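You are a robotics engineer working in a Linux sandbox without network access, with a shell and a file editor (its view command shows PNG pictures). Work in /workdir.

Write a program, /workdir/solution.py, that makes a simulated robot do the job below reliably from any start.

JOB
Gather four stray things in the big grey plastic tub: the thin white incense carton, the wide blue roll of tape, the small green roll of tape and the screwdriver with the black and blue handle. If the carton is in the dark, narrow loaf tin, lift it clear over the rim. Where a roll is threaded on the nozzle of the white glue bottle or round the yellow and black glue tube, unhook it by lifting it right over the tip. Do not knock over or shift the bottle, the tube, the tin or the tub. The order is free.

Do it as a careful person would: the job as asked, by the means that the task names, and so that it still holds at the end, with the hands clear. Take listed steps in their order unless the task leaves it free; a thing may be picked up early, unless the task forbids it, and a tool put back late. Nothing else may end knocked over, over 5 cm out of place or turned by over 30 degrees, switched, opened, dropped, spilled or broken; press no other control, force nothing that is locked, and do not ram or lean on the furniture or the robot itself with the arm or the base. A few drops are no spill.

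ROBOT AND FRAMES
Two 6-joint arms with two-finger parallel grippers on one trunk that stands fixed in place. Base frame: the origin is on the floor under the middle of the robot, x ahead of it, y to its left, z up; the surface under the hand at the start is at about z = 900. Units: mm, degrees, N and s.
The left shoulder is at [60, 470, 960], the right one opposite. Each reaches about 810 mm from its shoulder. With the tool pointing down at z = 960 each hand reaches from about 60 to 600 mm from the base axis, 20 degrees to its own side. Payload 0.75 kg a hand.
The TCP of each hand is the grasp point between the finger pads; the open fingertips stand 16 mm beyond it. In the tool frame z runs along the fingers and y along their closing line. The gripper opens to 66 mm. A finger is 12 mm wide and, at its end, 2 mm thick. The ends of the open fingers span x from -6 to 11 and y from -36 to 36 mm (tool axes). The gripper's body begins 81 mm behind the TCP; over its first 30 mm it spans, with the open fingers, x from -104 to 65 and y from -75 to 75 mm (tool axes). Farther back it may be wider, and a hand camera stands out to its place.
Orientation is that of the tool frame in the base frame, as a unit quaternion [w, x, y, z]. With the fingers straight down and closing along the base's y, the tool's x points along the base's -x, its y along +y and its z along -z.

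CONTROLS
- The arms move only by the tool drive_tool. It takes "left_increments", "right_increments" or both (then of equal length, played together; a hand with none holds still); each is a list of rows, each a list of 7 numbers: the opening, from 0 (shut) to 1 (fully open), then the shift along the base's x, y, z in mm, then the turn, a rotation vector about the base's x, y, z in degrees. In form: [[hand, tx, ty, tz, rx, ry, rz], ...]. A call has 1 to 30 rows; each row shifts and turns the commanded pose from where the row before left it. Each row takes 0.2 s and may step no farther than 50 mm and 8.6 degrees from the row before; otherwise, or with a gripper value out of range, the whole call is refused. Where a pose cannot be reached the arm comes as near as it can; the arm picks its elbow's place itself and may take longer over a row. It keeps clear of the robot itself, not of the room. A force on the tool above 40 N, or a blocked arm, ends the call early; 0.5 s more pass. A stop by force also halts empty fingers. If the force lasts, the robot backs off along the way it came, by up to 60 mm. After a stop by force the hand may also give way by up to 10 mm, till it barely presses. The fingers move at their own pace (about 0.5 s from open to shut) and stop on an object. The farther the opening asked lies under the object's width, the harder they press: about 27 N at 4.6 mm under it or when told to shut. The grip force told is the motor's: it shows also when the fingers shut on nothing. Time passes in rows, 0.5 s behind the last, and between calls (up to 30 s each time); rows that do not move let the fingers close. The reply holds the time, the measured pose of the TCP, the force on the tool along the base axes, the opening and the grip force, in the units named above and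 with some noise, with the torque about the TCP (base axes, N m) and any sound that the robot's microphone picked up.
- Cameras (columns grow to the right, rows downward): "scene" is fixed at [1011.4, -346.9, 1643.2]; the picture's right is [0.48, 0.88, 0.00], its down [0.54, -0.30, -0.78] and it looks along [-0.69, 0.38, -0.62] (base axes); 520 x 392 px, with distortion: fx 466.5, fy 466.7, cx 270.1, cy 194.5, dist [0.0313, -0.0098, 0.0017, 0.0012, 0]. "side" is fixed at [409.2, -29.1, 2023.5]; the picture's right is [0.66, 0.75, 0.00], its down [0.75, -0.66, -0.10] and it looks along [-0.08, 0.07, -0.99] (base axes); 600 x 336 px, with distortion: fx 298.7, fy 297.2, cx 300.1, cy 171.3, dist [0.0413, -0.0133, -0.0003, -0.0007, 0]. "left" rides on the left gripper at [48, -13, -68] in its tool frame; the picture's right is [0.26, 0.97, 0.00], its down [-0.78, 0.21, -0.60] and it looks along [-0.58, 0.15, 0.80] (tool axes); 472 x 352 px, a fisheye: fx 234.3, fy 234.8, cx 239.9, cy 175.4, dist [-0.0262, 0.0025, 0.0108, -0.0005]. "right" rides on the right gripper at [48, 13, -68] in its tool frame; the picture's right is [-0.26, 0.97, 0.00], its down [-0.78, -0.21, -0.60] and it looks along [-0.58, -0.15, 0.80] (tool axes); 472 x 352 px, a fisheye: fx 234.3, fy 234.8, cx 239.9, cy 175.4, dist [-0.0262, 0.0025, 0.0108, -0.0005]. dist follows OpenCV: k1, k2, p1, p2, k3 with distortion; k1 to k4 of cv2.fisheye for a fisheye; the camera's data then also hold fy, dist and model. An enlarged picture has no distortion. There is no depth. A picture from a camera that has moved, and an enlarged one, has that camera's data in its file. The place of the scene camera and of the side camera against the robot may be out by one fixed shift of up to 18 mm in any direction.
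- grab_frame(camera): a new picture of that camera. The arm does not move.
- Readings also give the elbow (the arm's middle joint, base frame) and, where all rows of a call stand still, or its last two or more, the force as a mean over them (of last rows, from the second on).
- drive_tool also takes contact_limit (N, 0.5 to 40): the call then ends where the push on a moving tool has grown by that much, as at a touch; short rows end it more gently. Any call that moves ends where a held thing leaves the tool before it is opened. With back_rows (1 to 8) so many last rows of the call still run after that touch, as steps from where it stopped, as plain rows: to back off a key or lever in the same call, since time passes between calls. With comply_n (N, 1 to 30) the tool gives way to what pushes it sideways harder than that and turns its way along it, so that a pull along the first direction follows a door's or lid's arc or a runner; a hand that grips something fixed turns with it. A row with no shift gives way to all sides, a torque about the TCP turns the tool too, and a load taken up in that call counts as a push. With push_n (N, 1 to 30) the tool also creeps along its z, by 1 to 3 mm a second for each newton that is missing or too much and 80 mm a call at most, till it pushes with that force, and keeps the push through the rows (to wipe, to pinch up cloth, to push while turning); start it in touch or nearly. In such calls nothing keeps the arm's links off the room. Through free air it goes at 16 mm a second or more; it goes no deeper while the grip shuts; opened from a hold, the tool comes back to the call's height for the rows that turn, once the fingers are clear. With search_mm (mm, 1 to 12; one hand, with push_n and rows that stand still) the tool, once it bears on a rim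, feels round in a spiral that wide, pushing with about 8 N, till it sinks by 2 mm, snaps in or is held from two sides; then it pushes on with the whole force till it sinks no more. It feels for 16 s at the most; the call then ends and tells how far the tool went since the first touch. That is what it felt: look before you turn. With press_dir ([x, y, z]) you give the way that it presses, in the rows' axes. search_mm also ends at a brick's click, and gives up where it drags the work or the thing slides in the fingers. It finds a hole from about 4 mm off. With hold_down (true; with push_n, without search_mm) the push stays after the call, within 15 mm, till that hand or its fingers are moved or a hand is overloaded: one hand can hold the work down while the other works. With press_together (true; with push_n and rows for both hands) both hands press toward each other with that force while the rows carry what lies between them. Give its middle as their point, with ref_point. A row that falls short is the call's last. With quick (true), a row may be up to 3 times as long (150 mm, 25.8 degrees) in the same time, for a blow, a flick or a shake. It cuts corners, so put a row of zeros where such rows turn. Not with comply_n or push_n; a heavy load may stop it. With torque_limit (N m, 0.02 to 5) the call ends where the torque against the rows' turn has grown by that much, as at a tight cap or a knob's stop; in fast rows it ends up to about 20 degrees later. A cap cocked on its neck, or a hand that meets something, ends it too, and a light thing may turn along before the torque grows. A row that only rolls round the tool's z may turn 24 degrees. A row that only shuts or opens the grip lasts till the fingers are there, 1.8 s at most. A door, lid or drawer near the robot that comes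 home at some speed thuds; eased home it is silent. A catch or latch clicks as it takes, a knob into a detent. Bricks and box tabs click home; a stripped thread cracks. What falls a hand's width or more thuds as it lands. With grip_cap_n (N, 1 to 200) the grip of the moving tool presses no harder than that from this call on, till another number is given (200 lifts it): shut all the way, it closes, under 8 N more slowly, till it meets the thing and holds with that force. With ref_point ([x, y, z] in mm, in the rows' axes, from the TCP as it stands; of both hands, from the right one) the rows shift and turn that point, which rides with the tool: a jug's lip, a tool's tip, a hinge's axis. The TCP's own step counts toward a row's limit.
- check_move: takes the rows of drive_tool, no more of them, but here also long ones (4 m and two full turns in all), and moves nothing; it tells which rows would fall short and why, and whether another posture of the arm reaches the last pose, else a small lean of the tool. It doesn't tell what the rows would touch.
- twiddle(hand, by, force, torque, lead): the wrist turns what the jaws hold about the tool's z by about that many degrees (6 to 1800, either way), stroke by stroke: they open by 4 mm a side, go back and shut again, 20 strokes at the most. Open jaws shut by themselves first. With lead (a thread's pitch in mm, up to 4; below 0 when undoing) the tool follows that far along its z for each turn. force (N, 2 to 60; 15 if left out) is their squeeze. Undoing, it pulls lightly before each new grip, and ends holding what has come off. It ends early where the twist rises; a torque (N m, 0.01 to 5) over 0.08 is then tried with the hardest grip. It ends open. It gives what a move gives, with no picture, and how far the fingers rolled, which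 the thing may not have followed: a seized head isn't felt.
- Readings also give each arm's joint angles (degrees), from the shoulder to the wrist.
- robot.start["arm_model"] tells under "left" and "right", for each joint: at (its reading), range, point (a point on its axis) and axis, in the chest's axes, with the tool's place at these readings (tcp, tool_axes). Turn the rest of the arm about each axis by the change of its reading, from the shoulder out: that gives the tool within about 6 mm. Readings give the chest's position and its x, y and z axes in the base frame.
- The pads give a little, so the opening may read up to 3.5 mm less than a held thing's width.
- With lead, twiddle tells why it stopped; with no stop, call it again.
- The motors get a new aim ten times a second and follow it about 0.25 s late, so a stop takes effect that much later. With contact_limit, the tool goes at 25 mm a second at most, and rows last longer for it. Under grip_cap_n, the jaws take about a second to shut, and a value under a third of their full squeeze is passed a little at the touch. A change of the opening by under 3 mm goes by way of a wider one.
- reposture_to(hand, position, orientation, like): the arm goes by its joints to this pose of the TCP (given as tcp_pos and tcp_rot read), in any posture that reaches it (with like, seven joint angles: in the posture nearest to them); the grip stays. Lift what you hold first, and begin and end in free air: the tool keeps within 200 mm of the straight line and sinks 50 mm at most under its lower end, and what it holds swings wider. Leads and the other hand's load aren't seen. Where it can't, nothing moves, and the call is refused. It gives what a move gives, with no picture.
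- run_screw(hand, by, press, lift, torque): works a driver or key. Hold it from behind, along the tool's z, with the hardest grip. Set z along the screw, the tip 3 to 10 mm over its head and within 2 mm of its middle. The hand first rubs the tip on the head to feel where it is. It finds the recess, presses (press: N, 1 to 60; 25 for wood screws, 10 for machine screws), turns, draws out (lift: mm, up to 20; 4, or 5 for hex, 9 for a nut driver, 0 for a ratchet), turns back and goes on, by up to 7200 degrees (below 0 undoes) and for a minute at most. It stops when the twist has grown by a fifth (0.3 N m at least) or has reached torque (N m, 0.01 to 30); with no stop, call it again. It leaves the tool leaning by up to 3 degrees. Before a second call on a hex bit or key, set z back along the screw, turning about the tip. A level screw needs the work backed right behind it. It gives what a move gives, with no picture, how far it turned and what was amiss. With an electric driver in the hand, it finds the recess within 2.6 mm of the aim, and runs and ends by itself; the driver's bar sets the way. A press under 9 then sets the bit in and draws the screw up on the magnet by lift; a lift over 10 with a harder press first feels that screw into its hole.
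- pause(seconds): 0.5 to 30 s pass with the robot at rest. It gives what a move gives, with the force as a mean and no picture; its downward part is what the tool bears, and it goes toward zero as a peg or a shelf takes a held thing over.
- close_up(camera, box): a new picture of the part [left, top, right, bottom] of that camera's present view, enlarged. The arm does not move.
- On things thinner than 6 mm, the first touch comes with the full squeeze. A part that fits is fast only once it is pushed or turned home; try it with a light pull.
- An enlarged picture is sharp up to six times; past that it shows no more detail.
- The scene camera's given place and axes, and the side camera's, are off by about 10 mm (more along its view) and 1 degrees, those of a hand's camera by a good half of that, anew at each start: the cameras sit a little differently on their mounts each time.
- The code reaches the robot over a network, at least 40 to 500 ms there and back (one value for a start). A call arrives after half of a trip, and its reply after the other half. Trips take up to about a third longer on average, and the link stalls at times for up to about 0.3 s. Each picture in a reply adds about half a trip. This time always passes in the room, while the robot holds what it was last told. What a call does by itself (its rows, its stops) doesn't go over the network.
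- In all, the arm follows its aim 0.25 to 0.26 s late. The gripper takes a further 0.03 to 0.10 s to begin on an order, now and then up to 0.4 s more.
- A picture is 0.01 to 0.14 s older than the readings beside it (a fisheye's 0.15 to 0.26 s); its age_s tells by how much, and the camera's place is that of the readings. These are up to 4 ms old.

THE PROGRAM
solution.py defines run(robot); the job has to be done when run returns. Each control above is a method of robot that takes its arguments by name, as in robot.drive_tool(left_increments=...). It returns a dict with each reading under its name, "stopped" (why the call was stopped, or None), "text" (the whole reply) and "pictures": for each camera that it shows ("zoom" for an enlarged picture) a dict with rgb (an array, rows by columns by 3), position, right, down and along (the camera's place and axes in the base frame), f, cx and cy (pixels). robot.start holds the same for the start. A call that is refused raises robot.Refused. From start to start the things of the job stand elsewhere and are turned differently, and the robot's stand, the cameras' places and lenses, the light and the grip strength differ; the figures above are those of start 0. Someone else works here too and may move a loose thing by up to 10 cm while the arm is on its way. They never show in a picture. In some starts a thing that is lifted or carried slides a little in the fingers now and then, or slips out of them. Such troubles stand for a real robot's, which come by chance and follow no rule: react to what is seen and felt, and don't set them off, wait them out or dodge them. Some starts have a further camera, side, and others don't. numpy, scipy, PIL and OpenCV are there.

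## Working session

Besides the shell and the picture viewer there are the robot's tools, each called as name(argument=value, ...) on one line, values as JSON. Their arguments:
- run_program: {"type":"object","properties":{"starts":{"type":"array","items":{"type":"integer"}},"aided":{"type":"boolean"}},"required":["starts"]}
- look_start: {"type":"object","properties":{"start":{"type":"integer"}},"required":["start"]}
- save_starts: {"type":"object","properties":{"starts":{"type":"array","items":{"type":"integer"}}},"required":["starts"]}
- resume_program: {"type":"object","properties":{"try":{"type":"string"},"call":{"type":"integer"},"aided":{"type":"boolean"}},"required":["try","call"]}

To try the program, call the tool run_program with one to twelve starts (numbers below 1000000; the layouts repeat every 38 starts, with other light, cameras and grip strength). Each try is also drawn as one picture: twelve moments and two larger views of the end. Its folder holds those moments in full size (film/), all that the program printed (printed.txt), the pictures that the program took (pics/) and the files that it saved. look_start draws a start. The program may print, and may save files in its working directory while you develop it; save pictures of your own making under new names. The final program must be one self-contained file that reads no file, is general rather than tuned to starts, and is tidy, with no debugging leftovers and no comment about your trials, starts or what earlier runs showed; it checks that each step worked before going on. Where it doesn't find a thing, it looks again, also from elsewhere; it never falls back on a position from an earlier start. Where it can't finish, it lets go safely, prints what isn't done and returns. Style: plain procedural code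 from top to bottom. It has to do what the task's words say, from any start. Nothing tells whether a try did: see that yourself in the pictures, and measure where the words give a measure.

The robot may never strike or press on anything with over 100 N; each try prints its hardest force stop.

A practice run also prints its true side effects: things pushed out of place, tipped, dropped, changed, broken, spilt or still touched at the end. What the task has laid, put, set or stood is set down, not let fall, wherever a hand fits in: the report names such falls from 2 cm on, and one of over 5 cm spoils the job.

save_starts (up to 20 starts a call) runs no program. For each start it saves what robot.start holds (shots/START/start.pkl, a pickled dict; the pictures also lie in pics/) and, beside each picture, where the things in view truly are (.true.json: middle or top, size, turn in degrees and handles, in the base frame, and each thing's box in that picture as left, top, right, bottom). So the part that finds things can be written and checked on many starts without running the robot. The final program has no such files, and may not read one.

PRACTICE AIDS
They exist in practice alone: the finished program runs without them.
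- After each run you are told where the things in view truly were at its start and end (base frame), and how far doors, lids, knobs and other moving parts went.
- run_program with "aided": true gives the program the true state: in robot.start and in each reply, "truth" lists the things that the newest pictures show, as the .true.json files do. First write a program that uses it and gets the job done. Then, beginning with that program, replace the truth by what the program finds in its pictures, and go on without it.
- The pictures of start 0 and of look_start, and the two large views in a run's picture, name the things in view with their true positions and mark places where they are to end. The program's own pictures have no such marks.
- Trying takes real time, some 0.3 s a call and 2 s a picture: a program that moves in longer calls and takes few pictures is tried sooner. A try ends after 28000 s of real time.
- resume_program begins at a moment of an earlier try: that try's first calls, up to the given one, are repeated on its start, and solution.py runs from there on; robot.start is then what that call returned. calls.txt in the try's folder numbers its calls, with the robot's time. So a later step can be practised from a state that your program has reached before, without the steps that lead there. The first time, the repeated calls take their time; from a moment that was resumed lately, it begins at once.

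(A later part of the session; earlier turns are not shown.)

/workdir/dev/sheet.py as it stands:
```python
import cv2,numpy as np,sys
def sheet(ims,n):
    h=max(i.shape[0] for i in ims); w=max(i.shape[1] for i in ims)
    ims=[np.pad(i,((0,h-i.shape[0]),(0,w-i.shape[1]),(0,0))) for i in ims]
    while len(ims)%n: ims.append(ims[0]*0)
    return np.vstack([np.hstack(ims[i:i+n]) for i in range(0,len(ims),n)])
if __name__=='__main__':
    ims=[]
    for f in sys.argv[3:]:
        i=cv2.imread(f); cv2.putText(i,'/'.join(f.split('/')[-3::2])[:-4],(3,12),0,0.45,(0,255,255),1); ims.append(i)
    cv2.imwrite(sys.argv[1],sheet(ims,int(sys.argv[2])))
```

```bash
cd /workdir && cat src/p5_find.py
```

```text
# ---------------------------------------------------------------- finding things

BENCH, FLOOR = 900.0, 904.0  # heights of the bench and of the floors of tub and tin
BENCH_AREA = ((170, 860), (-640, 640))
TUB_SIZE, TIN_SIZE = np.array([250, 300, 90.0]), np.array([250, 130, 70.0])
CARTON_SIZE = np.array([172, 26, 14.0])
ROLL_SIZE = {'green roll': (31, 20.5, 17, 19), 'blue roll': (56, 40.5, 38, 25)}  # radii, height
HANDLE = np.array([(-43, 6), (-40, 11), (-32, 14.5), (-15, 16.5), (0, 16), (20, 12.5), (35, 10.5),
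                   (45, 12.5), (53, 13), (61, 10), (65, 5)])  # radius along the screwdriver
SCREWDRIVER_TIP = 123
BOTTLE_TOP, TUBE_TOP, ROLL_ON_BOTTLE = 1075.0, 1050.0, 1030.5
LAYER = {'carton': 'white', 'green roll': 'green', 'blue roll': 'blue', 'screwdriver': 'black'}
HALF_HEIGHT = {'carton': 7.0, 'green roll': 9.5, 'blue roll': 12.5, 'screwdriver': 15.5}


def circle(radius, height, count=40):
    angle = np.arange(count) * 2 * np.pi / count
    return np.stack([radius * np.cos(angle), radius * np.sin(angle), np.full(count, height)], 1)


def corners_of(kind):
    """Points, in a thing's own frame, whose hull is what its colour layer shows of it."""
    if kind == 'carton':
        return np.array([(x, y, z) for x in (-1, 1) for y in (-1, 1) for z in (-1, 1)]) * CARTON_SIZE / 2
    if kind == 'screwdriver':
        return np.vstack([circle(radius, along, 20) for along, radius in HANDLE])[:, [2, 0, 1]]
    outer, _, _, height = ROLL_SIZE[kind]
    return np.vstack([circle(outer, -height / 2), circle(outer, height / 2)])


def rounded_box(u, v, size, radius):
    """Signed distance from a rectangle with round corners."""
    du, dv = np.abs(u) - size[0] / 2 + radius, np.abs(v) - size[1] / 2 + radius
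    return np.hypot(np.maximum(du, 0), np.maximum(dv, 0)) + np.minimum(np.maximum(du, dv), 0) - radius


def plan_distance(kind, u, v):
    """Signed distance from what is matched of a thing when it is seen from above."""
    if kind == 'tub':
        return np.abs(rounded_box(u, v, TUB_SIZE - 3, 14)) - 3.5
    if kind == 'tin':
        return np.abs(rounded_box(u, v, TIN_SIZE - 1, 14)) - 3.5
    if kind == 'carton':
        return rounded_box(u, v, CARTON_SIZE, 1)
    if kind == 'screwdriver':
        return np.min([np.hypot(u - np.clip(along, -43 + r, 65 - r), v) - r
                       for along in range(-43, 66, 4) for r in [np.interp(along, *HANDLE.T)]], 0)
    if kind == 'bottle':
        return np.hypot(u, v) - 11
    if kind == 'tube':
        return rounded_box(u, v, (7, 46), 2)
    outer, core, _, _ = ROLL_SIZE[kind]
    return np.abs(np.hypot(u, v) - (outer + core) / 2) - (outer - core) / 2


def layer_of(view, name):
    """How much each pixel looks like the named colour, from about 0 to 1."""
    rgb = cv2.GaussianBlur(view.rgb.astype(np.float32), (0, 0), 0.6) / view.white
    red, green, blue = cv2.split(rgb)
    total = red + green + blue + 0.25
    if name == 'grey':
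        return np.log(total) / 1.2
    if name == 'white':
        return np.log(rgb.min(2) + 0.1) / 1.1
    if name == 'black':
        return -np.log(np.minimum(red, 1) + 0.25) / 1.0
    excess = {'blue': (blue - red) / 0.24 - np.maximum(red - green, 0) / 0.1,
              'green': (green - np.maximum(red, blue)) / 0.2,
              'purple': (np.minimum(red, blue) - green) / 0.12,
              'yellow': (np.minimum(red, green) - blue) / 0.25}[name]
    return np.clip(excess / total, 0, 1.2)


def sample(image, pixels, outside=np.nan):
    pixels = np.asarray(pixels, np.float32)
    return cv2.remap(image, pixels, None, cv2.INTER_LINEAR, borderValue=outside)


def masked_layer(view, name):
    if name not in view.layers:
        view.layers[name] = np.where(view.free, layer_of(view, name), np.nan).astype(np.float32)
    return view.layers[name]


def plan_map(views, name, height, area, cell=2.0):
    """The views' median of a layer, or of its edges, on a level plane; with the plane's points."""
    xs, ys = [np.arange(low, high, cell) for low, high in area]
    grid = np.stack([*np.meshgrid(xs, ys, indexing='ij'), np.full((len(xs), len(ys)), height)], -1)
    stack = []
    for view in views:
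        ray = unit(grid - view.eye)
        level = sample(masked_layer(view, 'grey' if name == 'edges' else name), project(view, grid))
        if name == 'edges':
            level = np.minimum(np.hypot(*np.gradient(level)) * 40 / cell, 1.5)
        stack.append(np.where(ray[..., 2] < -0.55, level, np.nan))
    stack = np.sort(stack, 0)
    count = np.isfinite(stack).sum(0)[None]
    middle = (np.take_along_axis(stack, (count - 1) // 2, 0) + np.take_along_axis(stack, count // 2, 0))[0] / 2
    return np.where(count[0] >= min(2, len(views)), middle, np.nan).astype(np.float32), grid


def match_plan(kind, level, grid, yaws, evenness):
    """Score, place and yaw at which a thing's shape stands out best from its surroundings."""
    cell = grid[1, 0, 0] - grid[0, 0, 0]
    reach = {'tub': 210, 'tin': 155, 'carton': 100, 'screwdriver': 80}.get(kind, 70)
    steps = np.arange(-(reach // cell), reach // cell + 1) * cell
    x, y = np.meshgrid(steps, steps, indexing='ij')
    known, level = np.isfinite(level).astype(np.float32), np.nan_to_num(level)
    best = (-np.inf, grid[0, 0], 0)
    for yaw in yaws:
        c, s = turn_z(yaw)[:2, 0]
        distance = plan_distance(kind, c * x + s * y, c * y - s * x)
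        score = np.zeros_like(level)
        for sign, zone in ((1, distance < -1), (-1, (distance > 2) & (distance < 10))):
            kernel = (zone / zone.sum()).astype(np.float32)
            share, total, squares = [cv2.filter2D(m, -1, kernel, borderType=cv2.BORDER_CONSTANT)
                                     for m in (known, level, level ** 2)]
            mean = total / np.maximum(share, 0.01)
            scatter = np.sqrt(np.maximum(squares / np.maximum(share, 0.01) - mean ** 2, 0))
            score += np.where(share > 0.6, sign * mean - evenness * scatter, -9)
        peak = np.unravel_index(score.argmax(), score.shape)
        best = max(best, (score[peak], grid[peak], yaw), key=lambda entry: entry[0])
    return best


def around(point, reach):
    return [(c - reach, c + reach) for c in point[:2]]


def search(views, kind, layer, height, area):
    """The best match for a thing at this height: over the whole area first, then finely."""
    span = {'tub': 180, 'tin': 180, 'carton': 180, 'tube': 180, 'screwdriver': 360}.get(kind, 1)
    pitch, evenness = (4, 0.15) if layer == 'edges' else (8, 0.5)
    rough = plan_map(views, layer, height, area, 2.0 if kind in ('tube', 'bottle') else 3.0)
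    _, place, yaw = match_plan(kind, *rough, range(0, span, pitch), evenness)
    fine = plan_map(views, layer, height, around(place, 190 if layer == 'edges' else 110), 1.5)
    yaws = yaw + np.linspace(-0.75, 0.75, 9) * pitch if span > 1 else [0]
    score, place, yaw = match_plan(kind, *fine, yaws, evenness)
    return Record(kind=kind, centre=place.copy(), axes=turn_z(yaw), score=float(score))


def outline(view, thing):
    """Points along a thing's outline in a view, and the outward direction there in the picture."""
    corners = thing.centre + corners_of(thing.kind) @ thing.axes.T
    look = unit(thing.centre - view.eye)
    side = unit(np.cross(look, view.axes[:, 1]))
    depth = np.maximum((corners - view.eye) @ look, 1)
    flat = (corners - view.eye) @ np.stack([side, np.cross(look, side)], 1) / depth[:, None]
    order = cv2.convexHull((flat * 1000).astype(np.float32), returnPoints=False)[:, 0]
    order = np.append(order, order[0])
    length = np.append(0, np.cumsum(np.linalg.norm(np.diff(flat[order], axis=0), axis=1)))
    at = (np.arange(64) + 0.5) / 64 * length[-1]
    loops = [([np.stack([np.interp(s, length, c) for c in corners[order].T], 1)
               for s in (at, at + length[-1] / 500)], 1)]
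    if thing.kind in ROLL_SIZE and abs(look @ thing.axes[:, 2]) > 0.4:
        _, core, _, height = ROLL_SIZE[thing.kind]
        ring = thing.centre + circle(core, -np.sign(look @ thing.axes[:, 2]) * height / 2, 320) @ thing.axes.T
        loops.append(([ring[::10], ring[1::10]], -1))
    points, normals = [], []
    for (here, ahead), outward in loops:
        pixels = project(view, here)
        normal = unit(project(view, ahead) - pixels)[:, ::-1] * [1, -1]
        points.append(here)
        normals.append(normal * outward * np.sign((normal * (pixels - pixels.mean(0))).sum()))
    return np.vstack(points), np.vstack(normals)


def find_edges(view, thing, reach):
    """Where a thing's colour ends near its expected outline, within reach mm."""
    points, normals = outline(view, thing)
    pixels = project(view, points)
    reach = max(reach * view.lens.focal[0] / np.linalg.norm(thing.centre - view.eye), 2.5)
    offsets = np.arange(-int(2 * reach) - 5, int(2 * reach) + 6) / 2
    profile = sample(masked_layer(view, LAYER[thing.kind]),
                     pixels[:, None] + offsets[:, None] * normals[:, None])
    kernel = np.array([[1, 2, 3, 3, 2, 0, -2, -3, -3, -2, -1]], np.float32) / 11
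    fall = cv2.filter2D(profile, -1, kernel)[:, 5:-5]
    shown = np.isfinite(fall[:, len(offsets) // 2 - 5]) & ((points - view.eye) @ view.axes[:, 2] > 0)
    fall = np.nan_to_num(fall)
    peak = (fall * (1 - 0.4 * (offsets[5:-5] / reach) ** 2))[:, 1:-1].argmax(1) + 1
    before, top, after = [fall[np.arange(len(fall)), peak + k] for k in (-1, 0, 1)]
    shift = offsets[5:-5][peak] + np.clip((before - after) / np.minimum(before + after - 2 * top, -1e-6), -2, 2) / 4
    found = shown & (top > 0.1)
    return Record(view=view, own=((points - thing.centre) @ thing.axes)[found], normals=normals[found],
                  pixels=(pixels + shift[:, None] * normals)[found], shown=int(shown.sum()),
                  close=int((found & (np.abs(shift) < 1.5)).sum()))


def facing(views, point):
    """The views that look down on a point."""
    return [v for v in views if unit(point - v.eye) @ v.axes[:, 2] > 0.45 and unit(point - v.eye)[2] < -0.45]


def fit_thing(views, guess, shift=(15, 15, 5), turn=(3, 3, 10), reach=12):
    """Move a thing's model until its outline lies on the edges in all views."""
    spread, x = np.array([*shift, *turn, 0.4], float), np.zeros(7)

    def moved(x):
        return Record(kind=guess.kind, centre=guess.centre + x[:3], axes=turn_by(x[3:6]) @ guess.axes)

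    def misses(x):
        thing = moved(x)
        return np.concatenate([np.zeros(1)] + [
            ((project(e.view, thing.centre + e.own @ thing.axes.T) - e.pixels) * e.normals).sum(1) + x[6]
            for e in edges])[:, None]

    for part in (1, 1, 0.6, 0.4, 0.25, 0.2):
        edges = [find_edges(view, moved(x), reach * part) for view in views]
        x = robust_step(misses, x, spread, max(reach * part / 3, 1), 2.0)
    thing = moved(x)
    edges = [find_edges(view, thing, 3) for view in views]
    thing.shown = sum(e.shown for e in edges)
    thing.score = sum(e.close for e in edges) / max(thing.shown, 40)
    return thing


def search_thing(views, kind, bases, area):
    """The best fit of a thing that lies flat on one of these heights."""
    fits = []
    for base in bases:
        middle = base + HALF_HEIGHT[kind]
        guess = search(views, kind, LAYER[kind], middle + HALF_HEIGHT[kind] * (kind != 'screwdriver'), area)
        guess.centre[2] = middle
        fits.append(fit_thing(facing(views, guess.centre), guess))
        fits[-1].plan_score = guess.score
    return max(fits, key=lambda thing: thing.plan_score)
```

```bash
cd /workdir && cat src/p6_plan.py
```

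```text
# ---------------------------------------------------------------- room for the hand and its load

# Cuts through a finger: z, least and greatest x, inner and outer y beyond half the opening.
FINGER = np.array([(16, 3, 8, 0, 2), (8, -2, 10, 0.7, 4.7), (0, -6, 11, 1.4, 7.5), (-17, -14, 15, 3, 14.5),
                   (-37, -23, 21, 4.7, 23.5), (-48, -27, 30, 5.7, 26), (-72, -20, 21, 6.5, 26)])
HAND_BOXES = [((-19, 30), (-76, 76), (-97, -72)), ((-33, 15), (-20, 20), (-130, -97)),
              ((-70, -33), (-15, 15), (-135, -112)), ((-112, -62), (-24, 24), (-138, -92)),
              ((30, 67), (-28, 28), (-94, -68))]
WALLS = {'tub': ((242, 289), (246, 296)), 'tin': ((212, 88), (243, 123))}  # sizes at floor and rim
TOP = {'tub': 990.0, 'tin': 970.0, 'bottle': 1075.0, 'tube': 1050.0}
BOTTLE_STEPS = [(33, 1008), (27, 1015), (21, 1019), (14.5, 1048), (7, 1062), (4, 1075)]  # radius, top


def box_skin(box, spacing=13):
    lines = [np.linspace(low, high, int((high - low) / spacing) + 2) for low, high in box]
    points = np.stack(np.meshgrid(*lines), -1).reshape(-1, 3)
    return points[(points[:, :, None] == np.array(box)).any((1, 2))]


HAND_SKIN = np.vstack([box_skin(box) for box in HAND_BOXES])


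@cache
def finger_skin(opening):
    """Points on the fingers, in the tool frame, by finger, line along it and cut."""
    z = np.array([16, 12, 8, 4, 0, -5, -11, -17, -24, -31, -37, -43, -48, -60, -72])
    low, high, inner, outer = [np.interp(-z, -FINGER[:, 0], c) for c in FINGER.T[1:]]
    return np.array([[np.stack([x, side * (opening / 2 + y), z], 1)
                      for x in (low, (low + high) / 2, high) for y in (inner, outer)] for side in (-1, 1)])


@cache
def skin_of(kind):
    """Points on a thing, in its own frame."""
    if kind == 'carton':
        return box_skin(np.stack([-CARTON_SIZE, CARTON_SIZE], 1) / 2, 15)
    if kind == 'screwdriver':
        profile = [*HANDLE, *((along, 4) for along in range(75, SCREWDRIVER_TIP + 1, 12))]
        return np.vstack([circle(radius, along, 4) for along, radius in profile])[:, [2, 0, 1]]
    outer, _, hole, height = ROLL_SIZE[kind]
    return np.vstack([circle(radius, z, 24) for radius in (outer, hole) for z in (-height / 2, height / 2)])


def skin(thing):
    return thing.centre + skin_of(thing.kind) @ thing.axes.T


def extruded(across, along):
    return np.hypot(np.maximum(across, 0), np.maximum(along, 0)) + np.minimum(np.maximum(across, along), 0)


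def distance_from(thing, points):
    """Signed distance of points from a thing."""
    u, v, w = np.moveaxis((points - thing.centre) @ thing.axes, -1, 0)
    kind, z = thing.kind, points[..., 2]
    if kind in WALLS:
        size = [np.interp(z, (FLOOR, TOP[kind]), ends) for ends in zip(*WALLS[kind])]
        return extruded(np.abs(rounded_box(u, v, size, 14)) - 3, z - TOP[kind])
    if kind == 'bottle':
        return np.min([extruded(np.hypot(u, v) - radius, z - top) for radius, top in BOTTLE_STEPS], 0)
    if kind == 'tube':
        size = [np.interp(z, (935, TOP[kind]), (31, end)) for end in (4, 48)]
        return extruded(rounded_box(u, v, size, size[0] / 2), z - TOP[kind])
    if kind == 'carton':
        return extruded(rounded_box(u, v, CARTON_SIZE, 0), np.abs(w) - HALF_HEIGHT[kind])
    if kind == 'screwdriver':
        return extruded(np.hypot(v, w) - np.interp(u, *HANDLE.T), np.maximum(HANDLE[0, 0] - u, u - SCREWDRIVER_TIP))
    outer, _, hole, height = ROLL_SIZE[kind]
    return extruded(np.abs(np.hypot(u, v) - (outer + hole) / 2) - (outer - hole) / 2, np.abs(w) - height / 2)


def depth_in(tub, points):
    """How far points lie within the outline of the tub's floor."""
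    u, v, _ = np.moveaxis((points - tub.centre) @ tub.axes, -1, 0)
    return -rounded_box(u, v, WALLS['tub'][0], 14) - 2


def distance(rig, points, skip=None):
    """Distance of points from everything that stands on the bench but the thing to skip."""
    low, high = points.reshape(-1, 3).min(0), points.reshape(-1, 3).max(0)
    nearest = np.full(points.shape[:-1], 100.0)
    for thing in rig.things.values():
        apart = np.linalg.norm((thing.centre - np.clip(thing.centre, low, high))[:2])
        if thing.kind != skip and apart < (270 if thing.kind in WALLS else 170):
            nearest = np.minimum(nearest, distance_from(thing, points))
    return nearest


def carried(load, tcp, axes):
    """A thing known in the tool frame, in the base frame."""
    return Record(kind=load.kind, centre=tcp + axes @ load.centre, axes=axes @ load.axes)


def as_load(thing, tcp, axes):
    return Record(kind=thing.kind, centre=(thing.centre - tcp) @ axes, axes=axes.T @ thing.axes)


def hand_room(rig, hand, tcp, axes, opening, skip=None):
    """Least distance of an arm from the things around it; negative if it cannot take this pose."""
    q = joints_for(hand, tcp, axes)
    if not in_range(q):
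        return -50.0
    elbow, wrist, _, _ = arm_points(hand, q)
    links = np.vstack([np.linspace(elbow, wrist, 12), wrist + np.outer((25, 50), axes[:, 2])])
    body = np.vstack([tcp + HAND_SKIN @ axes.T, links])
    fingers = tcp + finger_skin(opening).reshape(-1, 3) @ axes.T
    girth = np.repeat((3, 40, 0), (len(HAND_SKIN), len(links), len(fingers)))
    over_floor = (body[:, 2] - girth[:len(body)]).min() - FLOOR
    return min((distance(rig, np.vstack([body, fingers]), skip) - girth).min(), over_floor)


def load_room(rig, load, tcp, axes):
    return distance(rig, skin(carried(load, tcp, axes)), load.kind).min()


# ---------------------------------------------------------------- planning grasps, places and ways

PAD = np.array([3.5, 0.0, 4.0])  # the middle of the fingers' hold, in the tool frame
TIP_GAP = 2.5  # how far the fingertips stay over what a thing lies on
OVER = 22.0  # how far a load passes over a rim or a tip
SAFE = 14.0  # more room than this is not sought


def crowding(room):
    """The cost of having this little room; other costs are weighed against it."""
    return np.maximum(SAFE - room, 0) ** 2 / 8 + 100 * (room < 1)


def peg_of(rig, thing):
    """The bottle or tube on which a roll is threaded, if any."""
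    for peg in (rig.things.get('bottle'), rig.things.get('tube')):
        if peg and thing.kind in ROLL_SIZE:
            if np.linalg.norm((peg.centre - thing.centre)[:2]) < ROLL_SIZE[thing.kind][2]:
                return peg
    return None


def holds(rig, thing):
    """Ways to hold a thing: the point, the heading of the fingers' plane, the width and the opening."""
    if thing.kind not in ROLL_SIZE:
        width, openings, offsets = (26, (46, 38), (0, -30, 30)) if thing.kind == 'carton' else (32, (54, 44), (0,))
        return [(thing.centre + thing.axes[:, 0] * offset, heading(thing.axes[:, 0]) + flip, width, opening)
                for offset in offsets for flip in (0, 180) for opening in openings]
    outer, _, hole, _ = ROLL_SIZE[thing.kind]
    if 2 * outer < FULL_OPENING and peg_of(rig, thing):
        return [(thing.centre, yaw, 2 * outer, FULL_OPENING) for yaw in range(0, 360, 10)]
    return [(thing.centre + turn_z(yaw)[:, 1] * side * (outer + hole) / 2, yaw, outer - hole, outer - hole + 16)
            for yaw in range(0, 360, 15) for side in (-1, 1)]


def over_base(tcp, axes, width, base):
    """The TCP, raised if need be so that the fingertips stay off the surface at height base."""
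    return tcp + UP * max(0, base + TIP_GAP - (tcp + finger_skin(width) @ axes.T)[..., 2].min())


def lift_way(rig, grasp, tcp, axes):
    """TCP positions that take a load up clear of what surrounds it, and the least room on the way."""
    def room_at(point):
        return min(hand_room(rig, grasp.hand, point, axes, grasp.width, thing.kind),
                   1.3 * load_room(rig, grasp.load, point, axes), 1.3 * SAFE)

    thing = carried(grasp.load, tcp, axes)
    peg = peg_of(rig, thing)
    rise = TOP[peg.kind if peg else 'tub'] + OVER - skin(thing)[:, 2].min()
    swerves = np.vstack([np.zeros(3), circle(1.5, 0, 4), circle(4, 0, 8)]) + UP * 8
    way, least = [tcp], np.inf
    while way[-1][2] < tcp[2] + rise:
        rooms = [room_at(way[-1] + swerves[0])]
        rooms += [room_at(way[-1] + swerve) for swerve in swerves[1:] if rooms[0] < 1.3 * SAFE]
        best = np.argmax(rooms - 0.1 * np.linalg.norm(swerves[:len(rooms), :2], axis=1))
        way.append(way[-1] + swerves[best])
        least = min(least, rooms[best] + max(0, 70 - (way[-1] - tcp)[2]) / 3)
    return np.array(way[1:]), least


def grasps_of(rig, thing):
    """The cheapest grasp of each style that is in reach and has room to close and lift."""
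    base, styles = skin(thing)[:, 2].min(), {}
    for (point, yaw, width, opening), tilt, lean in product(holds(rig, thing), range(-30, 41, 5), (0, -7, 7)):
        axes = tool_axes(yaw, tilt) @ turn_by([lean, 0, 0])
        tcp = over_base(point - axes @ PAD, axes, width, base)
        snug = opening - width < 8  # such a thing is entered from the side, where it is round
        back = -turn_z(yaw)[:, 0] * 45 if snug else UP * 45
        for hand in SIDE:
            room = np.inf
            for way in (0, back + UP * 65, back):
                room = min(room, hand_room(rig, hand, tcp + way, axes, opening, thing.kind)) if room > 1 else 0
            if room > 1 and not (snug and lean):
                spin, load = joints_for(hand, tcp, axes)[5], as_load(thing, tcp, axes)
                cost = abs(tilt - 5) / 15 + abs(lean) / 3 + abs(spin) / (15 if snug else 120) - (opening - width) / 4
                aside = np.round((thing.centre - point) @ turn_z(yaw) / 30)
                cost += 3 * abs(aside[0])
                style = (hand, tilt, lean, *aside, thing.kind == 'screwdriver' and load.axes[0, 0] > 0)
                styles.setdefault(style, []).append(Record(
                    hand=hand, tcp=tcp, axes=axes, width=width, opening=opening, back=back, load=load,
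                    tilt=tilt, style=style, room=room, cost=cost + crowding(room)))
    grasps = [min(alike, key=lambda grasp: grasp.cost) for alike in styles.values()]
    grasps = sorted(grasps, key=lambda grasp: grasp.cost)[:40]
    for grasp in grasps:
        grasp.cost += crowding(lift_way(rig, grasp, grasp.tcp, grasp.axes)[1])
    return grasps


def over_rim(hand, load, tcp, axes):
    """The pose above a place at which the load clears the rim, tipped outward if the reach needs it."""
    outward = np.cross(unit((tcp - shoulder(hand)) * [1, 1, 0]), UP)
    for tip in range(0, 31, 3):
        tipped = turn_by(outward * tip) @ axes
        above = tcp + UP * (TOP['tub'] + OVER - skin(carried(load, tcp, tipped))[:, 2].min())
        if in_range(joints_for(hand, above, tipped)):
            break
    return above, tipped


def place_room(rig, grasp, tcp, axes):
    """The least room of the hand on its way down to a place and up again."""
    room = hand_room(rig, grasp.hand, tcp, axes, grasp.opening, grasp.load.kind)
    if room > 1:
        way = straight(grasp.hand, (tcp, axes), over_rim(grasp.hand, grasp.load, tcp, axes), 45)
        room = min(room, *(hand_room(rig, grasp.hand, *tool_pose(grasp.hand, q), grasp.opening, grasp.load.kind)
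                           if in_range(q) else 0 for q in way))
    return room


def places_for(rig, kind, grasps):
    """A spread of good ways to set a thing flat on the tub's floor.

    The hand may tilt more or less than at the grasp: the thing then pivots between the pads as it lands.
    """
    tub, manners = rig.things['tub'], {}
    for grasp, pitch in product(grasps, range(-20, 21, 5)):
        manner, cost = (grasp.style[0], grasp.tilt + pitch, *grasp.style[2:]), grasp.cost + abs(pitch) / 2.5
        if cost < manners.get(manner, (np.inf,))[0]:
            manners[manner] = (cost, grasp, pitch)
    steps = np.array(list(product(range(-99, 100, 9), range(-117, 118, 9), [0])))
    centres = (tub.centre + steps @ tub.axes.T) * [1, 1, 0] + UP * (FLOOR + HALF_HEIGHT[kind])
    poses, costs = [], []
    for yaw in range(0, 360, 12):
        flat = tub.axes @ turn_z(yaw)
        points = centres[:, None] + skin_of(kind) @ flat.T
        free = np.minimum(distance(rig, points, kind), depth_in(tub, points)).min(1)
        for cost, grasp, pitch in manners.values():
            level = flat @ grasp.load.axes.T
            axes = level @ turn_y(-pitch)
            tcp = over_base(centres[0] + level @ (PAD - grasp.load.centre) - axes @ PAD, axes, grasp.width, FLOOR)
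            body = tcp - centres[0] + np.vstack([HAND_SKIN, finger_skin(grasp.opening)[:, 3, -3]]) @ axes.T
            body = (body[body[:, 2] + centres[0, 2] < max(TOP['tub'] + 10, body[:, 2].min() + centres[0, 2] + 1)]) @ tub.axes
            walls = np.array(WALLS['tub'][1]) / 2 - 6 - np.maximum(steps + body.max(0), -steps - body.min(0))[:, :2]
            reach = np.linalg.norm(centres + tcp - centres[0] - axes[:, 2] * WRIST - shoulder(grasp.hand), axis=1)
            poses.append((cost, grasp, flat, free, tcp - centres[0], axes, 0 if kind in ROLL_SIZE else yaw // 24))
            costs.append(cost + crowding(np.minimum(free, walls.min(1))) + 100 * (reach > WRIST_REACH))
    places, tries = {}, Counter()
    for number, cell in zip(*np.unravel_index(np.argsort(costs, axis=None), (len(costs), len(steps)))):
        cost, grasp, flat, free, offset, axes, turn = poses[number]
        key = (*steps[cell] // 18, turn)
        if costs[number][cell] > 60 or len(places) == 300 or tries.total() == 4000:
            break
        if key not in places and tries[key] < 25 and in_range(joints_for(grasp.hand, centres[cell] + offset, axes)):
            tries[key] += 1
            room = min(free[cell], place_room(rig, grasp, centres[cell] + offset, axes))
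            if cost + crowding(room) < costs[number][cell] + 3:
                places[key] = Record(grasp=grasp, spot=Record(kind=kind, centre=centres[cell], axes=flat), room=room,
                                     tcp=centres[cell] + offset, axes=axes, cost=cost + crowding(room))
    return list(places.values())


def first_place(pools):
    """The place from the first pool with which the places of all pools go together best."""
    chains, costs = np.zeros((1, 0), int), np.zeros(1)
    for number, pool in enumerate(pools):
        points = np.array([np.vstack([skin(p.spot), p.tcp + np.vstack([
            finger_skin(p.grasp.opening)[:, 1::4, :8:2].reshape(-1, 3), box_skin(HAND_BOXES[-1], 30)]) @ p.axes.T])
            for p in pool])
        total = costs[:, None] + [place.cost for place in pool]
        for earlier, chosen in zip(pools[:number], chains.T):
            total += crowding(np.array([distance_from(p.spot, points).min(1) for p in earlier]))[chosen]
        kept = np.argsort(total, axis=None)[:20000]
        chains, costs = np.column_stack([chains[kept // len(pool)], kept % len(pool)]), total.flat[kept]
    return [pool[n] for pool, n in zip(pools, chains[0])]
```

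```bash
cd /workdir && cat src/p7_job.py dev/proxy.py dev/base.py
```

```text
# ---------------------------------------------------------------- the job

ORDER = ('blue roll', 'screwdriver', 'carton', 'green roll')
LANDMARKS = (('tub', 'edges', 990), ('tin', 'edges', 970), ('bottle', 'purple', 1046), ('tube', 'yellow', 1042))
BASES = {'carton': [FLOOR], 'green roll': [BENCH + 2, 1021], 'blue roll': [BENCH], 'screwdriver': [BENCH]}


def laid_flat(rig, thing):
    """A fitted thing, put level on the surface that it must lie on."""
    base = min(BASES[thing.kind] + [FLOOR] * int(depth_in(rig.things['tub'], thing.centre) > 0),
               key=lambda z: abs(z + HALF_HEIGHT[thing.kind] - thing.centre[2]))
    return Record(kind=thing.kind, centre=np.append(thing.centre[:2], base + HALF_HEIGHT[thing.kind]),
                  axes=turn_z(heading(thing.axes[:, 0])), score=thing.score)


def find_everything(rig):
    for kind, layer, height in LANDMARKS:
        rig.things[kind] = search(rig.views, kind, layer, height, BENCH_AREA)
    fits = [search_thing(rig.views, kind, BASES[kind], BENCH_AREA) for kind in ORDER]
    sag = np.median([fit.centre[2] - laid_flat(rig, fit).centre[2] for fit in fits if fit.kind != 'carton'])
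    for hand in SIDE:
        rig.errors[hand][12] += sag
    for view in rig.views:
        place_view(view, rig.errors[view.hand])
    for kind, layer, height in LANDMARKS:
        rig.things[kind] = search(rig.views, kind, layer, height, around(rig.things[kind].centre, 200))
    for fit in fits:
        flat = laid_flat(rig, fit)
        rig.things[fit.kind] = laid_flat(rig, fit_thing(facing(rig.views, flat.centre), flat, (5, 5, 0.1), (0.1, 0.1, 3), 6))
    if rig.things['green roll'].centre[2] > 1000:
        rig.things['bottle'].centre[:2] = rig.things['green roll'].centre[:2]


def set_grip(rig, hand, opening):
    rig.opening[hand] = opening
    rig.reply = rig.robot.drive_tool(**{hand + '_increments': [[opening / FULL_OPENING, 0, 0, 0, 0, 0, 0]] * 2})
    return rig.reply[hand + '_gripper_width']


def travel(rig, hand, tcp, axes, load=None):
    """Go to a pose by the joints, with the arm raised on the way as far as is needed to keep clear."""
    def room(q):
        pose = tool_pose(hand, q)
        return min(hand_room(rig, hand, *pose, FULL_OPENING, load and load.kind), load_room(rig, load, *pose) if load else 60)

    start, goal, share = joints_for(hand, *pose_now(rig, hand)), joints_for(hand, tcp, axes), np.linspace(0, 1, 25)
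    needed = np.minimum(30, np.minimum(room(start) + 60 * share, room(goal) + 60 * share[::-1])) - 3
    for rise in range(0, 25, 2):
        path = np.linspace(start, goal, 25) - np.outer(np.minimum(1, 8 * share * (1 - share)), (0, rise, 0, 0, 0, 0))
        if all(room(q) >= least for q, least in zip(path, needed)):
            break
    note('travel', hand, rise)
    return drive(rig, {hand: path[3::3]}, CARRY if load else FAST)


def move(rig, hand, tcp, axes, step=STEADY):
    return drive(rig, {hand: straight(hand, pose_now(rig, hand), (tcp, axes), step * 0.95)}, step)


def settle(rig, hand, tcp, axes, within):
    """Move to a pose slowly, and again until the tool is that near to it."""
    for _ in range(4):
        if not move(rig, hand, tcp, axes, SLOW):
            return False
        if np.linalg.norm(pose_now(rig, hand)[0] - tcp) < within:
            break
    return True


def look_at(rig, hand, kind):
    """Fit a thing anew to one picture from where the hand is; how far it has shifted."""
    before = rig.things[kind]
    fit = fit_thing([take_view(rig, hand)], before, (8, 8, 0.3), (0.1, 0.1, 5), 10)
    note('look', kind, fit.centre - before.centre, 'score %.2f of %d' % (fit.score, fit.shown))
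    if fit.score < 0.3:
        return None
    rig.things[kind] = laid_flat(rig, fit)
    return rig.things[kind]


def grasp_pose(grasp, thing):
    """The tool's pose for a grasp, now that the thing is known to lie like this."""
    axes = grasp.axes if thing.kind in ROLL_SIZE else thing.axes @ grasp.load.axes.T
    return thing.centre - axes @ grasp.load.centre, axes


def look_in_hand(rig, hand, load):
    view = take_view(rig, hand)
    view.eye, view.axes = (view.eye - view.tcp) @ view.tool, view.tool.T @ view.axes
    fit = fit_thing([view], load, (5, 2, 5), (4, 12, 3), 10)
    note('in hand', load.kind, fit.centre - load.centre, turn_between(load.axes, fit.axes), 'score %.2f of %d' % (fit.score, fit.shown), rig.reply[hand + '_gripper_width'])
    return fit


def pick(rig, grasp):
    hand, kind = grasp.hand, grasp.load.kind
    rig.opening[hand] = grasp.opening
    if not travel(rig, hand, grasp.tcp + grasp.back + UP * 65, grasp.axes) or not look_at(rig, hand, kind):
        return False
    tcp, axes = grasp_pose(grasp, rig.things[kind])
    if not move(rig, hand, tcp + grasp.back, axes) or not look_at(rig, hand, kind):
        return False
    tcp, axes = grasp_pose(grasp, rig.things[kind])
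    if not settle(rig, hand, tcp + 0.5 * grasp.back, axes, 0.8) or not move(rig, hand, tcp, axes, SLOW):
        return False
    note('at grasp', pose_now(rig, hand)[0] - tcp)
    width = set_grip(rig, hand, 0)
    note('width', width)
    if abs(width - grasp.width) > 6:
        return False
    look_in_hand(rig, hand, grasp.load)
    way, _ = lift_way(rig, grasp, tcp, axes)
    return drive(rig, {hand: [joints_for(hand, point, axes) for point in way]}, SLOW)


def put(rig, place):
    grasp, hand = place.grasp, place.grasp.hand
    look_in_hand(rig, hand, grasp.load)
    above = over_rim(hand, grasp.load, place.tcp, place.axes)
    if not travel(rig, hand, *above, grasp.load):
        return False
    look_in_hand(rig, hand, grasp.load)
    way = straight(hand, above, (place.tcp - UP * 2, place.axes), 9)
    if not drive(rig, {hand: way[:-3]}, STEADY) or not drive(rig, {hand: way[-3:]}, SLOW):
        return False
    note('at place', pose_now(rig, hand)[0] - place.tcp)
    set_grip(rig, hand, grasp.opening)
    rig.things[grasp.load.kind] = place.spot
    move(rig, hand, *above)
    look_at(rig, hand, grasp.load.kind)
    return True


def run(robot):
    rig = new_rig(robot)
    note(survey(rig))
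    find_everything(rig)
    note({k: round(t.score, 2) for k, t in rig.things.items()}, 'sag', rig.errors['left'][12], rig.errors['right'][12])
    for number, kind in enumerate(ORDER):
        pools = [places_for(rig, k, grasps_of(rig, rig.things[k])) for k in ORDER[number:]]
        if not pools[0]:
            note('no place', kind)
            continue
        place = first_place([pool for pool in pools if pool])[0]
        hand = place.grasp.hand
        note('plan', kind, place.grasp.style, place.spot.centre, place.room)
        done = pick(rig, place.grasp) and put(rig, place)
        if not done:
            note('FAILED', kind, rig.reply['stopped'])
            set_grip(rig, hand, place.grasp.opening)
            tcp, axes = pose_now(rig, hand)
            move(rig, hand, tcp + UP * 100, axes)
        rig.opening[hand] = FULL_OPENING
        travel(rig, hand, *tool_pose(hand, posture(hand, *PARKED)))
        reposture(rig, hand, posture(hand, *PARKED))

import pickle, time, traceback
np.set_printoptions(precision=1, suppress=True, linewidth=200)
NOTES = []
def note(*a):
    NOTES.append('%3d %5.1f ' % (len(PROXY.log), PROXY.t) + ' '.join(str(x) for x in a))
class Proxy:
    def __init__(s, robot):
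        s.r = robot; s.start = robot.start; s.Refused = robot.Refused; s.log = [('start', {}, robot.start)]; s.t = 0
    def __getattr__(s, name):
        def call(**kw):
            try: r = getattr(s.r, name)(**kw)
            except s.Refused as e:
                s.log.append((name, kw, str(e))); note('REFUSED', e); raise
            s.log.append((name, kw, r)); s.t = r.get('time', s.t)
            if r.get('stopped'): note('STOPPED', r['stopped'])
            if 'out of reach' in r.get('text', ''): note('OUT OF REACH')
            return r
        return call
_run = run
def run(robot):
    global PROXY
    PROXY = p = Proxy(robot); t = time.time()
    try: _run(p)
    except Exception: print(traceback.format_exc())
    finally:
        open('notes.txt', 'w').write('\n'.join(NOTES) + '\n')
        pickle.dump(p.log, open('log.pkl', 'wb')); print('real %.0f s, sim %.0f s, %d calls' % (time.time() - t, p.t, len(p.log)))
import sys,pickle,time,glob,os
sys.path.insert(0,'/workdir/dev')
from sheet import sheet
SRC=sorted(glob.glob('/workdir/src/p*.py'))
for f in SRC: exec(compile(open(f).read(),f,'exec'))
np.set_printoptions(precision=2, suppress=True, linewidth=200)
def load(d):
    return pickle.load(open(glob.glob(f'/workdir/runs/{d}*')[0]+'/log.pkl' if not d.endswith('.pkl') else d,'rb'))
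def log_views(L):
    V=[]; last=L[0][2]
    for n,(name,kw,r) in enumerate(L):
        if isinstance(r,str): continue
        if 'left_tcp_pos' in r: last=r
        if name in('grab_frame','close_up') and kw['camera'] in SIDE:
            v=make_view(list(r['pictures'].values())[0],kw['camera'],last); v.call=n; v.truth=r.get('truth'); V.append(v)
    return V
def log_rig(L,n=32):
    V=log_views(L); rig=new_rig(Record(start=L[0][2]))
    for h in SIDE:
        rig.free[h]=free_pixels([v for v in V[:n] if v.hand==h])
    rig.white={h:white_level([v for v in V[:n] if v.hand==h],rig.free[h]) for h in SIDE}
    for v in V: v.free=rig.free[v.hand]; v.white=rig.white[v.hand]; place_view(v,np.zeros(13))
    for v in V[:n]: add_view(rig,v)
    rig.all=V
    return rig
def truths(L):
    T={}
    for _,_,r in L:
        if not isinstance(r,str):
            for t in r.get('truth') or []: T.setdefault(t['name'],t)
    return T
def cached(only=None):
    for f in sorted(glob.glob('/workdir/cache/*.pkl'),key=lambda f:int(os.path.basename(f)[:-4])):
        n=int(os.path.basename(f)[:-4])
        if only is None or n in only:
            rig=pickle.load(open(f,'rb')); rig.white={h:white_level([v for v in rig.views if v.hand==h],rig.free[h]) for h in SIDE}
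            rig.errors={h:np.append(e,0)[:13] for h,e in rig.errors.items()}; rig.things={}
            for v in rig.all: v.layers={}; v.white=rig.white[v.hand]
            yield n,rig
```

```bash
cd /workdir && cat dev/replay.py dev/show.py dev/fake.py dev/t_plan.py dev/t_find.py dev/moves.py dev/n.sh dev/mkcache.py; ls cache runs shots | head -80; cat runs/010*start9/printed.txt | head
```

```text
# replay.py run start: feeds the logged replies to a saved program and keeps its one-picture fits
import sys,pickle,os
run_,s=sys.argv[1:3]
exec(open(f'/workdir/dev/sol_{run_}.py').read())
L=pickle.load(open(f'/workdir/runs/{run_}_start{s}/log.pkl','rb'))
class Rep:
    class Refused(Exception): pass
    start=L[0][2]; i=0
    def __getattr__(s,name):
        def call(**kw):
            s.i+=1; assert L[s.i][0]==name,(s.i,name); return L[s.i][2]
        return call
R=Rep(); F=[]; _fit=fit_thing
def fit_thing(views,guess,*a):
    t=_fit(views,guess,*a)
    if len(views)==1:
        v=Record(**views[0].__dict__); v.layers={}
        F.append(Record(call=R.i,view=v,guess=guess,fit=t,args=a,truth=L[R.i][2].get('truth')))
    return t
_new=new_rig
def new_rig(robot):
    global RIG
    RIG=_new(robot); return RIG
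os.chdir('/tmp'); _run(R) if 0 else None
note=lambda *a:None
_run(R)
RIG.robot=None
for v in RIG.views: v.layers={}
pickle.dump((F,RIG),open(f'/workdir/runs/{run_}_start{s}/fits.pkl','wb'))
exec(open('/workdir/dev/base.py').read())
def fits(run,s): return pickle.load(open(f'/workdir/runs/{run}_start{s}/fits.pkl','rb'))
def draw(f,tag='',thing=None):
    im=f.view.rgb.copy(); im[~f.view.free]=(im[~f.view.free]*0.6+(60,0,0)).astype(np.uint8)
    for t,c in ((f.guess,(255,255,0)),(thing or f.fit,(255,0,255))):
        for p in project(f.view,outline(f.view,t)[0]):
            if np.isfinite(p).all() and abs(p).max()<2000: cv2.circle(im,tuple(np.round(p).astype(int)),1,c,-1)
    cv2.putText(im,f'{tag} {f.call} {f.fit.score:.2f}',(4,14),0,0.5,(0,255,255)); return im
def tile(ims,n=4,name='view/a.png'):
    ims=list(ims)
    while len(ims)%n: ims.append(ims[0]*0)
    cv2.imwrite(name,np.vstack([np.hstack(ims[i:i+n]) for i in range(0,len(ims),n)])[...,::-1])
if __name__=='__main__':
    ims=[]
    for spec in sys.argv[2:]:
        s,k,idx=spec.split(':'); F=[f for f in fits(sys.argv[1],s)[0] if f.guess.kind.startswith(k)]
        ims+=[draw(F[int(i)],s) for i in idx if int(i)<len(F)]
    tile(ims)
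# dry run: replays a logged survey, then an ideal arm with blank pictures
import sys,pickle,glob,copy
exec(open('/workdir/solution.py').read())
L=pickle.load(open(glob.glob(f'/workdir/runs/{sys.argv[1]}')[0]+'/log.pkl','rb'))
class Fake:
    class Refused(Exception): pass
    def __init__(s):
        s.start=L[0][2]; s.i=1; s.last=s.start; s.pose={}
    def nxt(s,name):
        if s.i<len(L) and L[s.i][0]==name:
            r=L[s.i][2]; s.i+=1
            if 'left_tcp_pos' in r: s.last=r
            else: s.pic=r
            return r
        s.i=10**9
    def put(s,hand,tcp,axes):
        q=joints_for(hand,tcp,axes); s.last=dict(s.last); s.last[hand+'_joint angles']=np.insert(q,2,0).tolist(); s.pose[hand]=(tcp,axes)
    def drive_tool(s,**kw):
        r=s.nxt('drive_tool')
        if r: return r
        for hand in SIDE:
            rows=kw.get(hand+'_increments')
            if rows:
                assert len(rows)<=30
                tcp,axes=s.pose.get(hand) or tool_pose(hand,read_joints(s.last,hand))
                for row in rows:
                    assert np.linalg.norm(row[1:4])<50 and np.linalg.norm(row[4:])<8.6 and 0<=row[0]<=1
                    tcp=tcp+row[1:4]; axes=turn_by(row[4:])@axes
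                s.put(hand,tcp,axes); s.last[hand+'_gripper_width']=max(rows[-1][0]*66,W[0]); s.last['time']+=0.2*len(rows)+0.6
        return s.last
    def reposture_to(s,hand,position,orientation,like):
        r=s.nxt('reposture_to')
        if r: return r
        s.put(hand,*tool_pose(hand,np.delete(like,2))); return s.last
    def grab_frame(s,camera):
        return s.nxt('grab_frame') or {'pictures':{camera:list(s.pic['pictures'].values())[0]}}
W=[0]
def look_at(rig,hand,kind):
    take_view(rig,hand); W[0]={'blue roll':18,'green roll':62,'carton':26,'screwdriver':32}[kind]; return rig.things[kind]
import os; os.chdir('/tmp'); run(Fake()); print(open('notes.txt').read())
exec(open('/workdir/dev/base.py').read())
import json
NAME={'tub':'scrap tub','tin':'loaf tin','carton':'incense box','bottle':'glue bottle','green roll':'insulating tape','tube':'contact glue tube','blue roll':'masking tape','screwdriver':'bit screwdriver'}
def from_truth(T):
    out={}
    for k,n in NAME.items():
        t=T[n]; c=np.array(t['centre'],float); y=t['yaw']
        y = y if k=='tin' else y-90 if k=='screwdriver' else y+90
        if k=='screwdriver': c=c-turn_z(y)[:,0]*40; c[2]=915.5
        out[k]=Record(kind=k,centre=c,axes=turn_z(y))
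    return out
def layout(s):
    th={}
    for f in glob.glob(f'/workdir/shots/{s}/pics/*.true.json'):
        for t in json.load(open(f))['things']: th[t['name']]=t
    return from_truth(th)
if __name__=='__main__':
  tiles=[]
  for s in [int(a) for a in sys.argv[2:]] or range(38):
    rig=Record(things=layout(s)); out=[]; pools=[]; t0=time.time(); T=[]
    K=('blue roll','screwdriver','carton','green roll')
    for kind in K:
        G=grasps_of(rig,rig.things[kind]); T.append(time.time()-t0); pools.append(places_for(rig,kind,G)); T.append(time.time()-t0)
    if not all(pools): print(s,'EMPTY',[len(p) for p in pools]); continue
    C=first_place(pools); T.append(time.time()-t0)
    tub=rig.things['tub']; im=np.full((400,400,3),255,np.uint8); P=lambda p:(int(200-(p[1]-tub.centre[1])*1.2),int(200-(p[0]-tub.centre[0])*1.2))
    cv2.rectangle(im,P(tub.centre+[119,142,0]),P(tub.centre-[119,142,0]),(0,0,0))
    for kind,p,pool,col in zip(K,C,pools,[(255,0,0),(0,0,0),(0,0,255),(0,160,0)]):
        g=p.grasp; lr=lift_way(rig,g,g.tcp,g.axes)[1]
        pr=min(place_room(rig,g,p.tcp,p.axes),distance(rig,skin(p.spot),kind).min())
        out.append('%s %s y%4.0f t%3.0f>%3.0f l%2.0f o%d r%2.0f/%2.0f/%2.0f n%3d'%(kind[:2],g.hand[0],heading(-g.axes[:,0]),g.tilt,np.degrees(np.arcsin(-p.axes[2,0])),g.style[2],g.opening,g.room,lr,pr,len(pool)))
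        rig.things[kind]=p.spot
        for x in skin(p.spot): cv2.circle(im,P(x),2,col,-1)
        for b in (HAND_BOXES[0],HAND_BOXES[-1]): cv2.polylines(im,[cv2.convexHull(np.array([P(x) for x in p.tcp+box_skin(b)@p.axes.T]))],True,col)
    cv2.putText(im,str(s),(5,15),0,0.5,(0,0,0)); tiles.append(im)
    print('%2d'%s,' | '.join(out),'%.0fs'%T[-1],np.round(np.diff([0]+T)) if len(sys.argv)<6 else '',flush=True)
  while len(tiles)%4: tiles.append(tiles[0]*0)
  cv2.imwrite(sys.argv[1],np.vstack([np.hstack(tiles[i:i+4]) for i in range(0,len(tiles),4)]))
exec(open('/workdir/dev/base.py').read())
NAME={'tub':'scrap tub','tin':'loaf tin','carton':'incense box','bottle':'glue bottle','green roll':'insulating tape','tube':'contact glue tube','blue roll':'masking tape','screwdriver':'bit screwdriver'}
def err(t,T):
    T=T[NAME[t.kind]]; c=np.array(T['centre']); y=heading(t.axes[:,0]); 
    if t.kind=='screwdriver': d=t.centre+t.axes[:,0]*40-c; dy=wrap(y-T['yaw']+90)
    else: d=t.centre-c; dy=wrap(y-T['yaw']+(0 if t.kind=='tin' else 90),180)
    if t.kind in ROLL_SIZE or t.kind=='bottle': dy=0
    if t.kind not in LAYER: d[2]=0
    return '%-6s %5.1f %5.1f %5.1f y%5.1f t%4.1f s%.2f/%.2f'%(t.kind[:6],*d,dy,np.degrees(np.arccos(min(1,t.axes[2,2]))),t.score,getattr(t,'plan_score',0))
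if __name__=='__main__':
  for n,rig in cached([int(a) for a in sys.argv[1:]] or None):
    t0=time.time(); V=rig.views; out=[]
    for kind,layer,z in (('tub','edges',990),('tin','edges',970),('bottle','purple',1046),('tube','yellow',1042)):
        out.append(search(V,kind,layer,z,BENCH_AREA))
    for kind,b in (('carton',[904]),('green roll',[902,1021]),('blue roll',[900]),('screwdriver',[900])):
        out.append(search_thing(V,kind,b,BENCH_AREA))
    print(n,'%.0fs'%(time.time()-t0),' | '.join(err(t,rig.truth) for t in out[:4])); print('     ',' | '.join(err(t,rig.truth) for t in out[4:]))
exec(open('/workdir/dev/base.py').read())
SH={'scrap tub':'tub','loaf tin':'tin','incense box':'carton','glue bottle':'bottle','insulating tape':'green','contact glue tube':'tube','masking tape':'blue','bit screwdriver':'screw'}
run=sys.argv[1]; only=sys.argv[2].split(',')
for s in sys.argv[3:]:
    L=load(f'{run}_start{s}/'[:-1]+'/log.pkl' if 0 else f'/workdir/runs/{run}_start{s}/log.pkl'); last={}; out=[]
    for i,(n,kw,r) in enumerate(L):
        if isinstance(r,str): continue
        for t in r.get('truth') or []:
            k=SH.get(t['name'])
            if k in only:
                v=np.array([*t['centre'],t['yaw'],t['tilt']])
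                if k in last and np.abs(v-last[k][1]).max()>0.9: out.append('%s %d-%d %s'%(k,last[k][0],i,np.round(v-last[k][1]).astype(int).tolist() if k in('tub','tin','tube','bottle') else v.astype(int).tolist()))
                last[k]=(i,v)
    print(s,'; '.join(out))
#!/bin/bash
# n.sh run start [pattern]
grep -vE "travel (left|right) [0-9]$" runs/$1_start$2/notes.txt | sed -E 's/np\.float64\(([-0-9.]*)\)/\1/g; s/np\.//g; s/([0-9]\.[0-9]{2})[0-9]+/\1/g; s/  +/ /g' | grep -E "${3:-.}" | cut -c1-170
exec(open('/workdir/dev/base.py').read())
for d in sorted(glob.glob('/workdir/runs/00[79]_*')):
    n=os.path.basename(d); L=load(d+'/log.pkl'); rig=log_rig(L); k=calibrate(rig); rig.truth=truths(L); rig.robot=None; rig.reply={k:v for k,v in rig.reply.items() if k!='pictures'}
    pickle.dump(rig,open(f'/workdir/cache/{n.split("start")[1]}.pkl','wb'))
cache:
0.pkl
10.pkl
11.pkl
12.pkl
16.pkl
17.pkl
18.pkl
2.pkl
22.pkl
28.pkl
34.pkl
37.pkl
4.pkl
7.pkl

runs:
003_start0
004_start0
005_start0
005_start9
006_start0
007_start11
007_start2
008_start11
009_start0
009_start10
009_start12
009_start16
009_start17
009_start18
009_start22
009_start28
009_start34
009_start37
009_start4
009_start7
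010_start0
010_start1
010_start12
010_start13
010_start16
010_start2
010_start25
010_start3
010_start5
010_start6
010_start7
010_start9

shots:
0
1
10
11
12
13
14
15
16
17
18
19
2
20
21
22
23
24
25
26
27
28
29
3
30
31
32
33
34
real 868 s, sim 276 s, 141 calls
```

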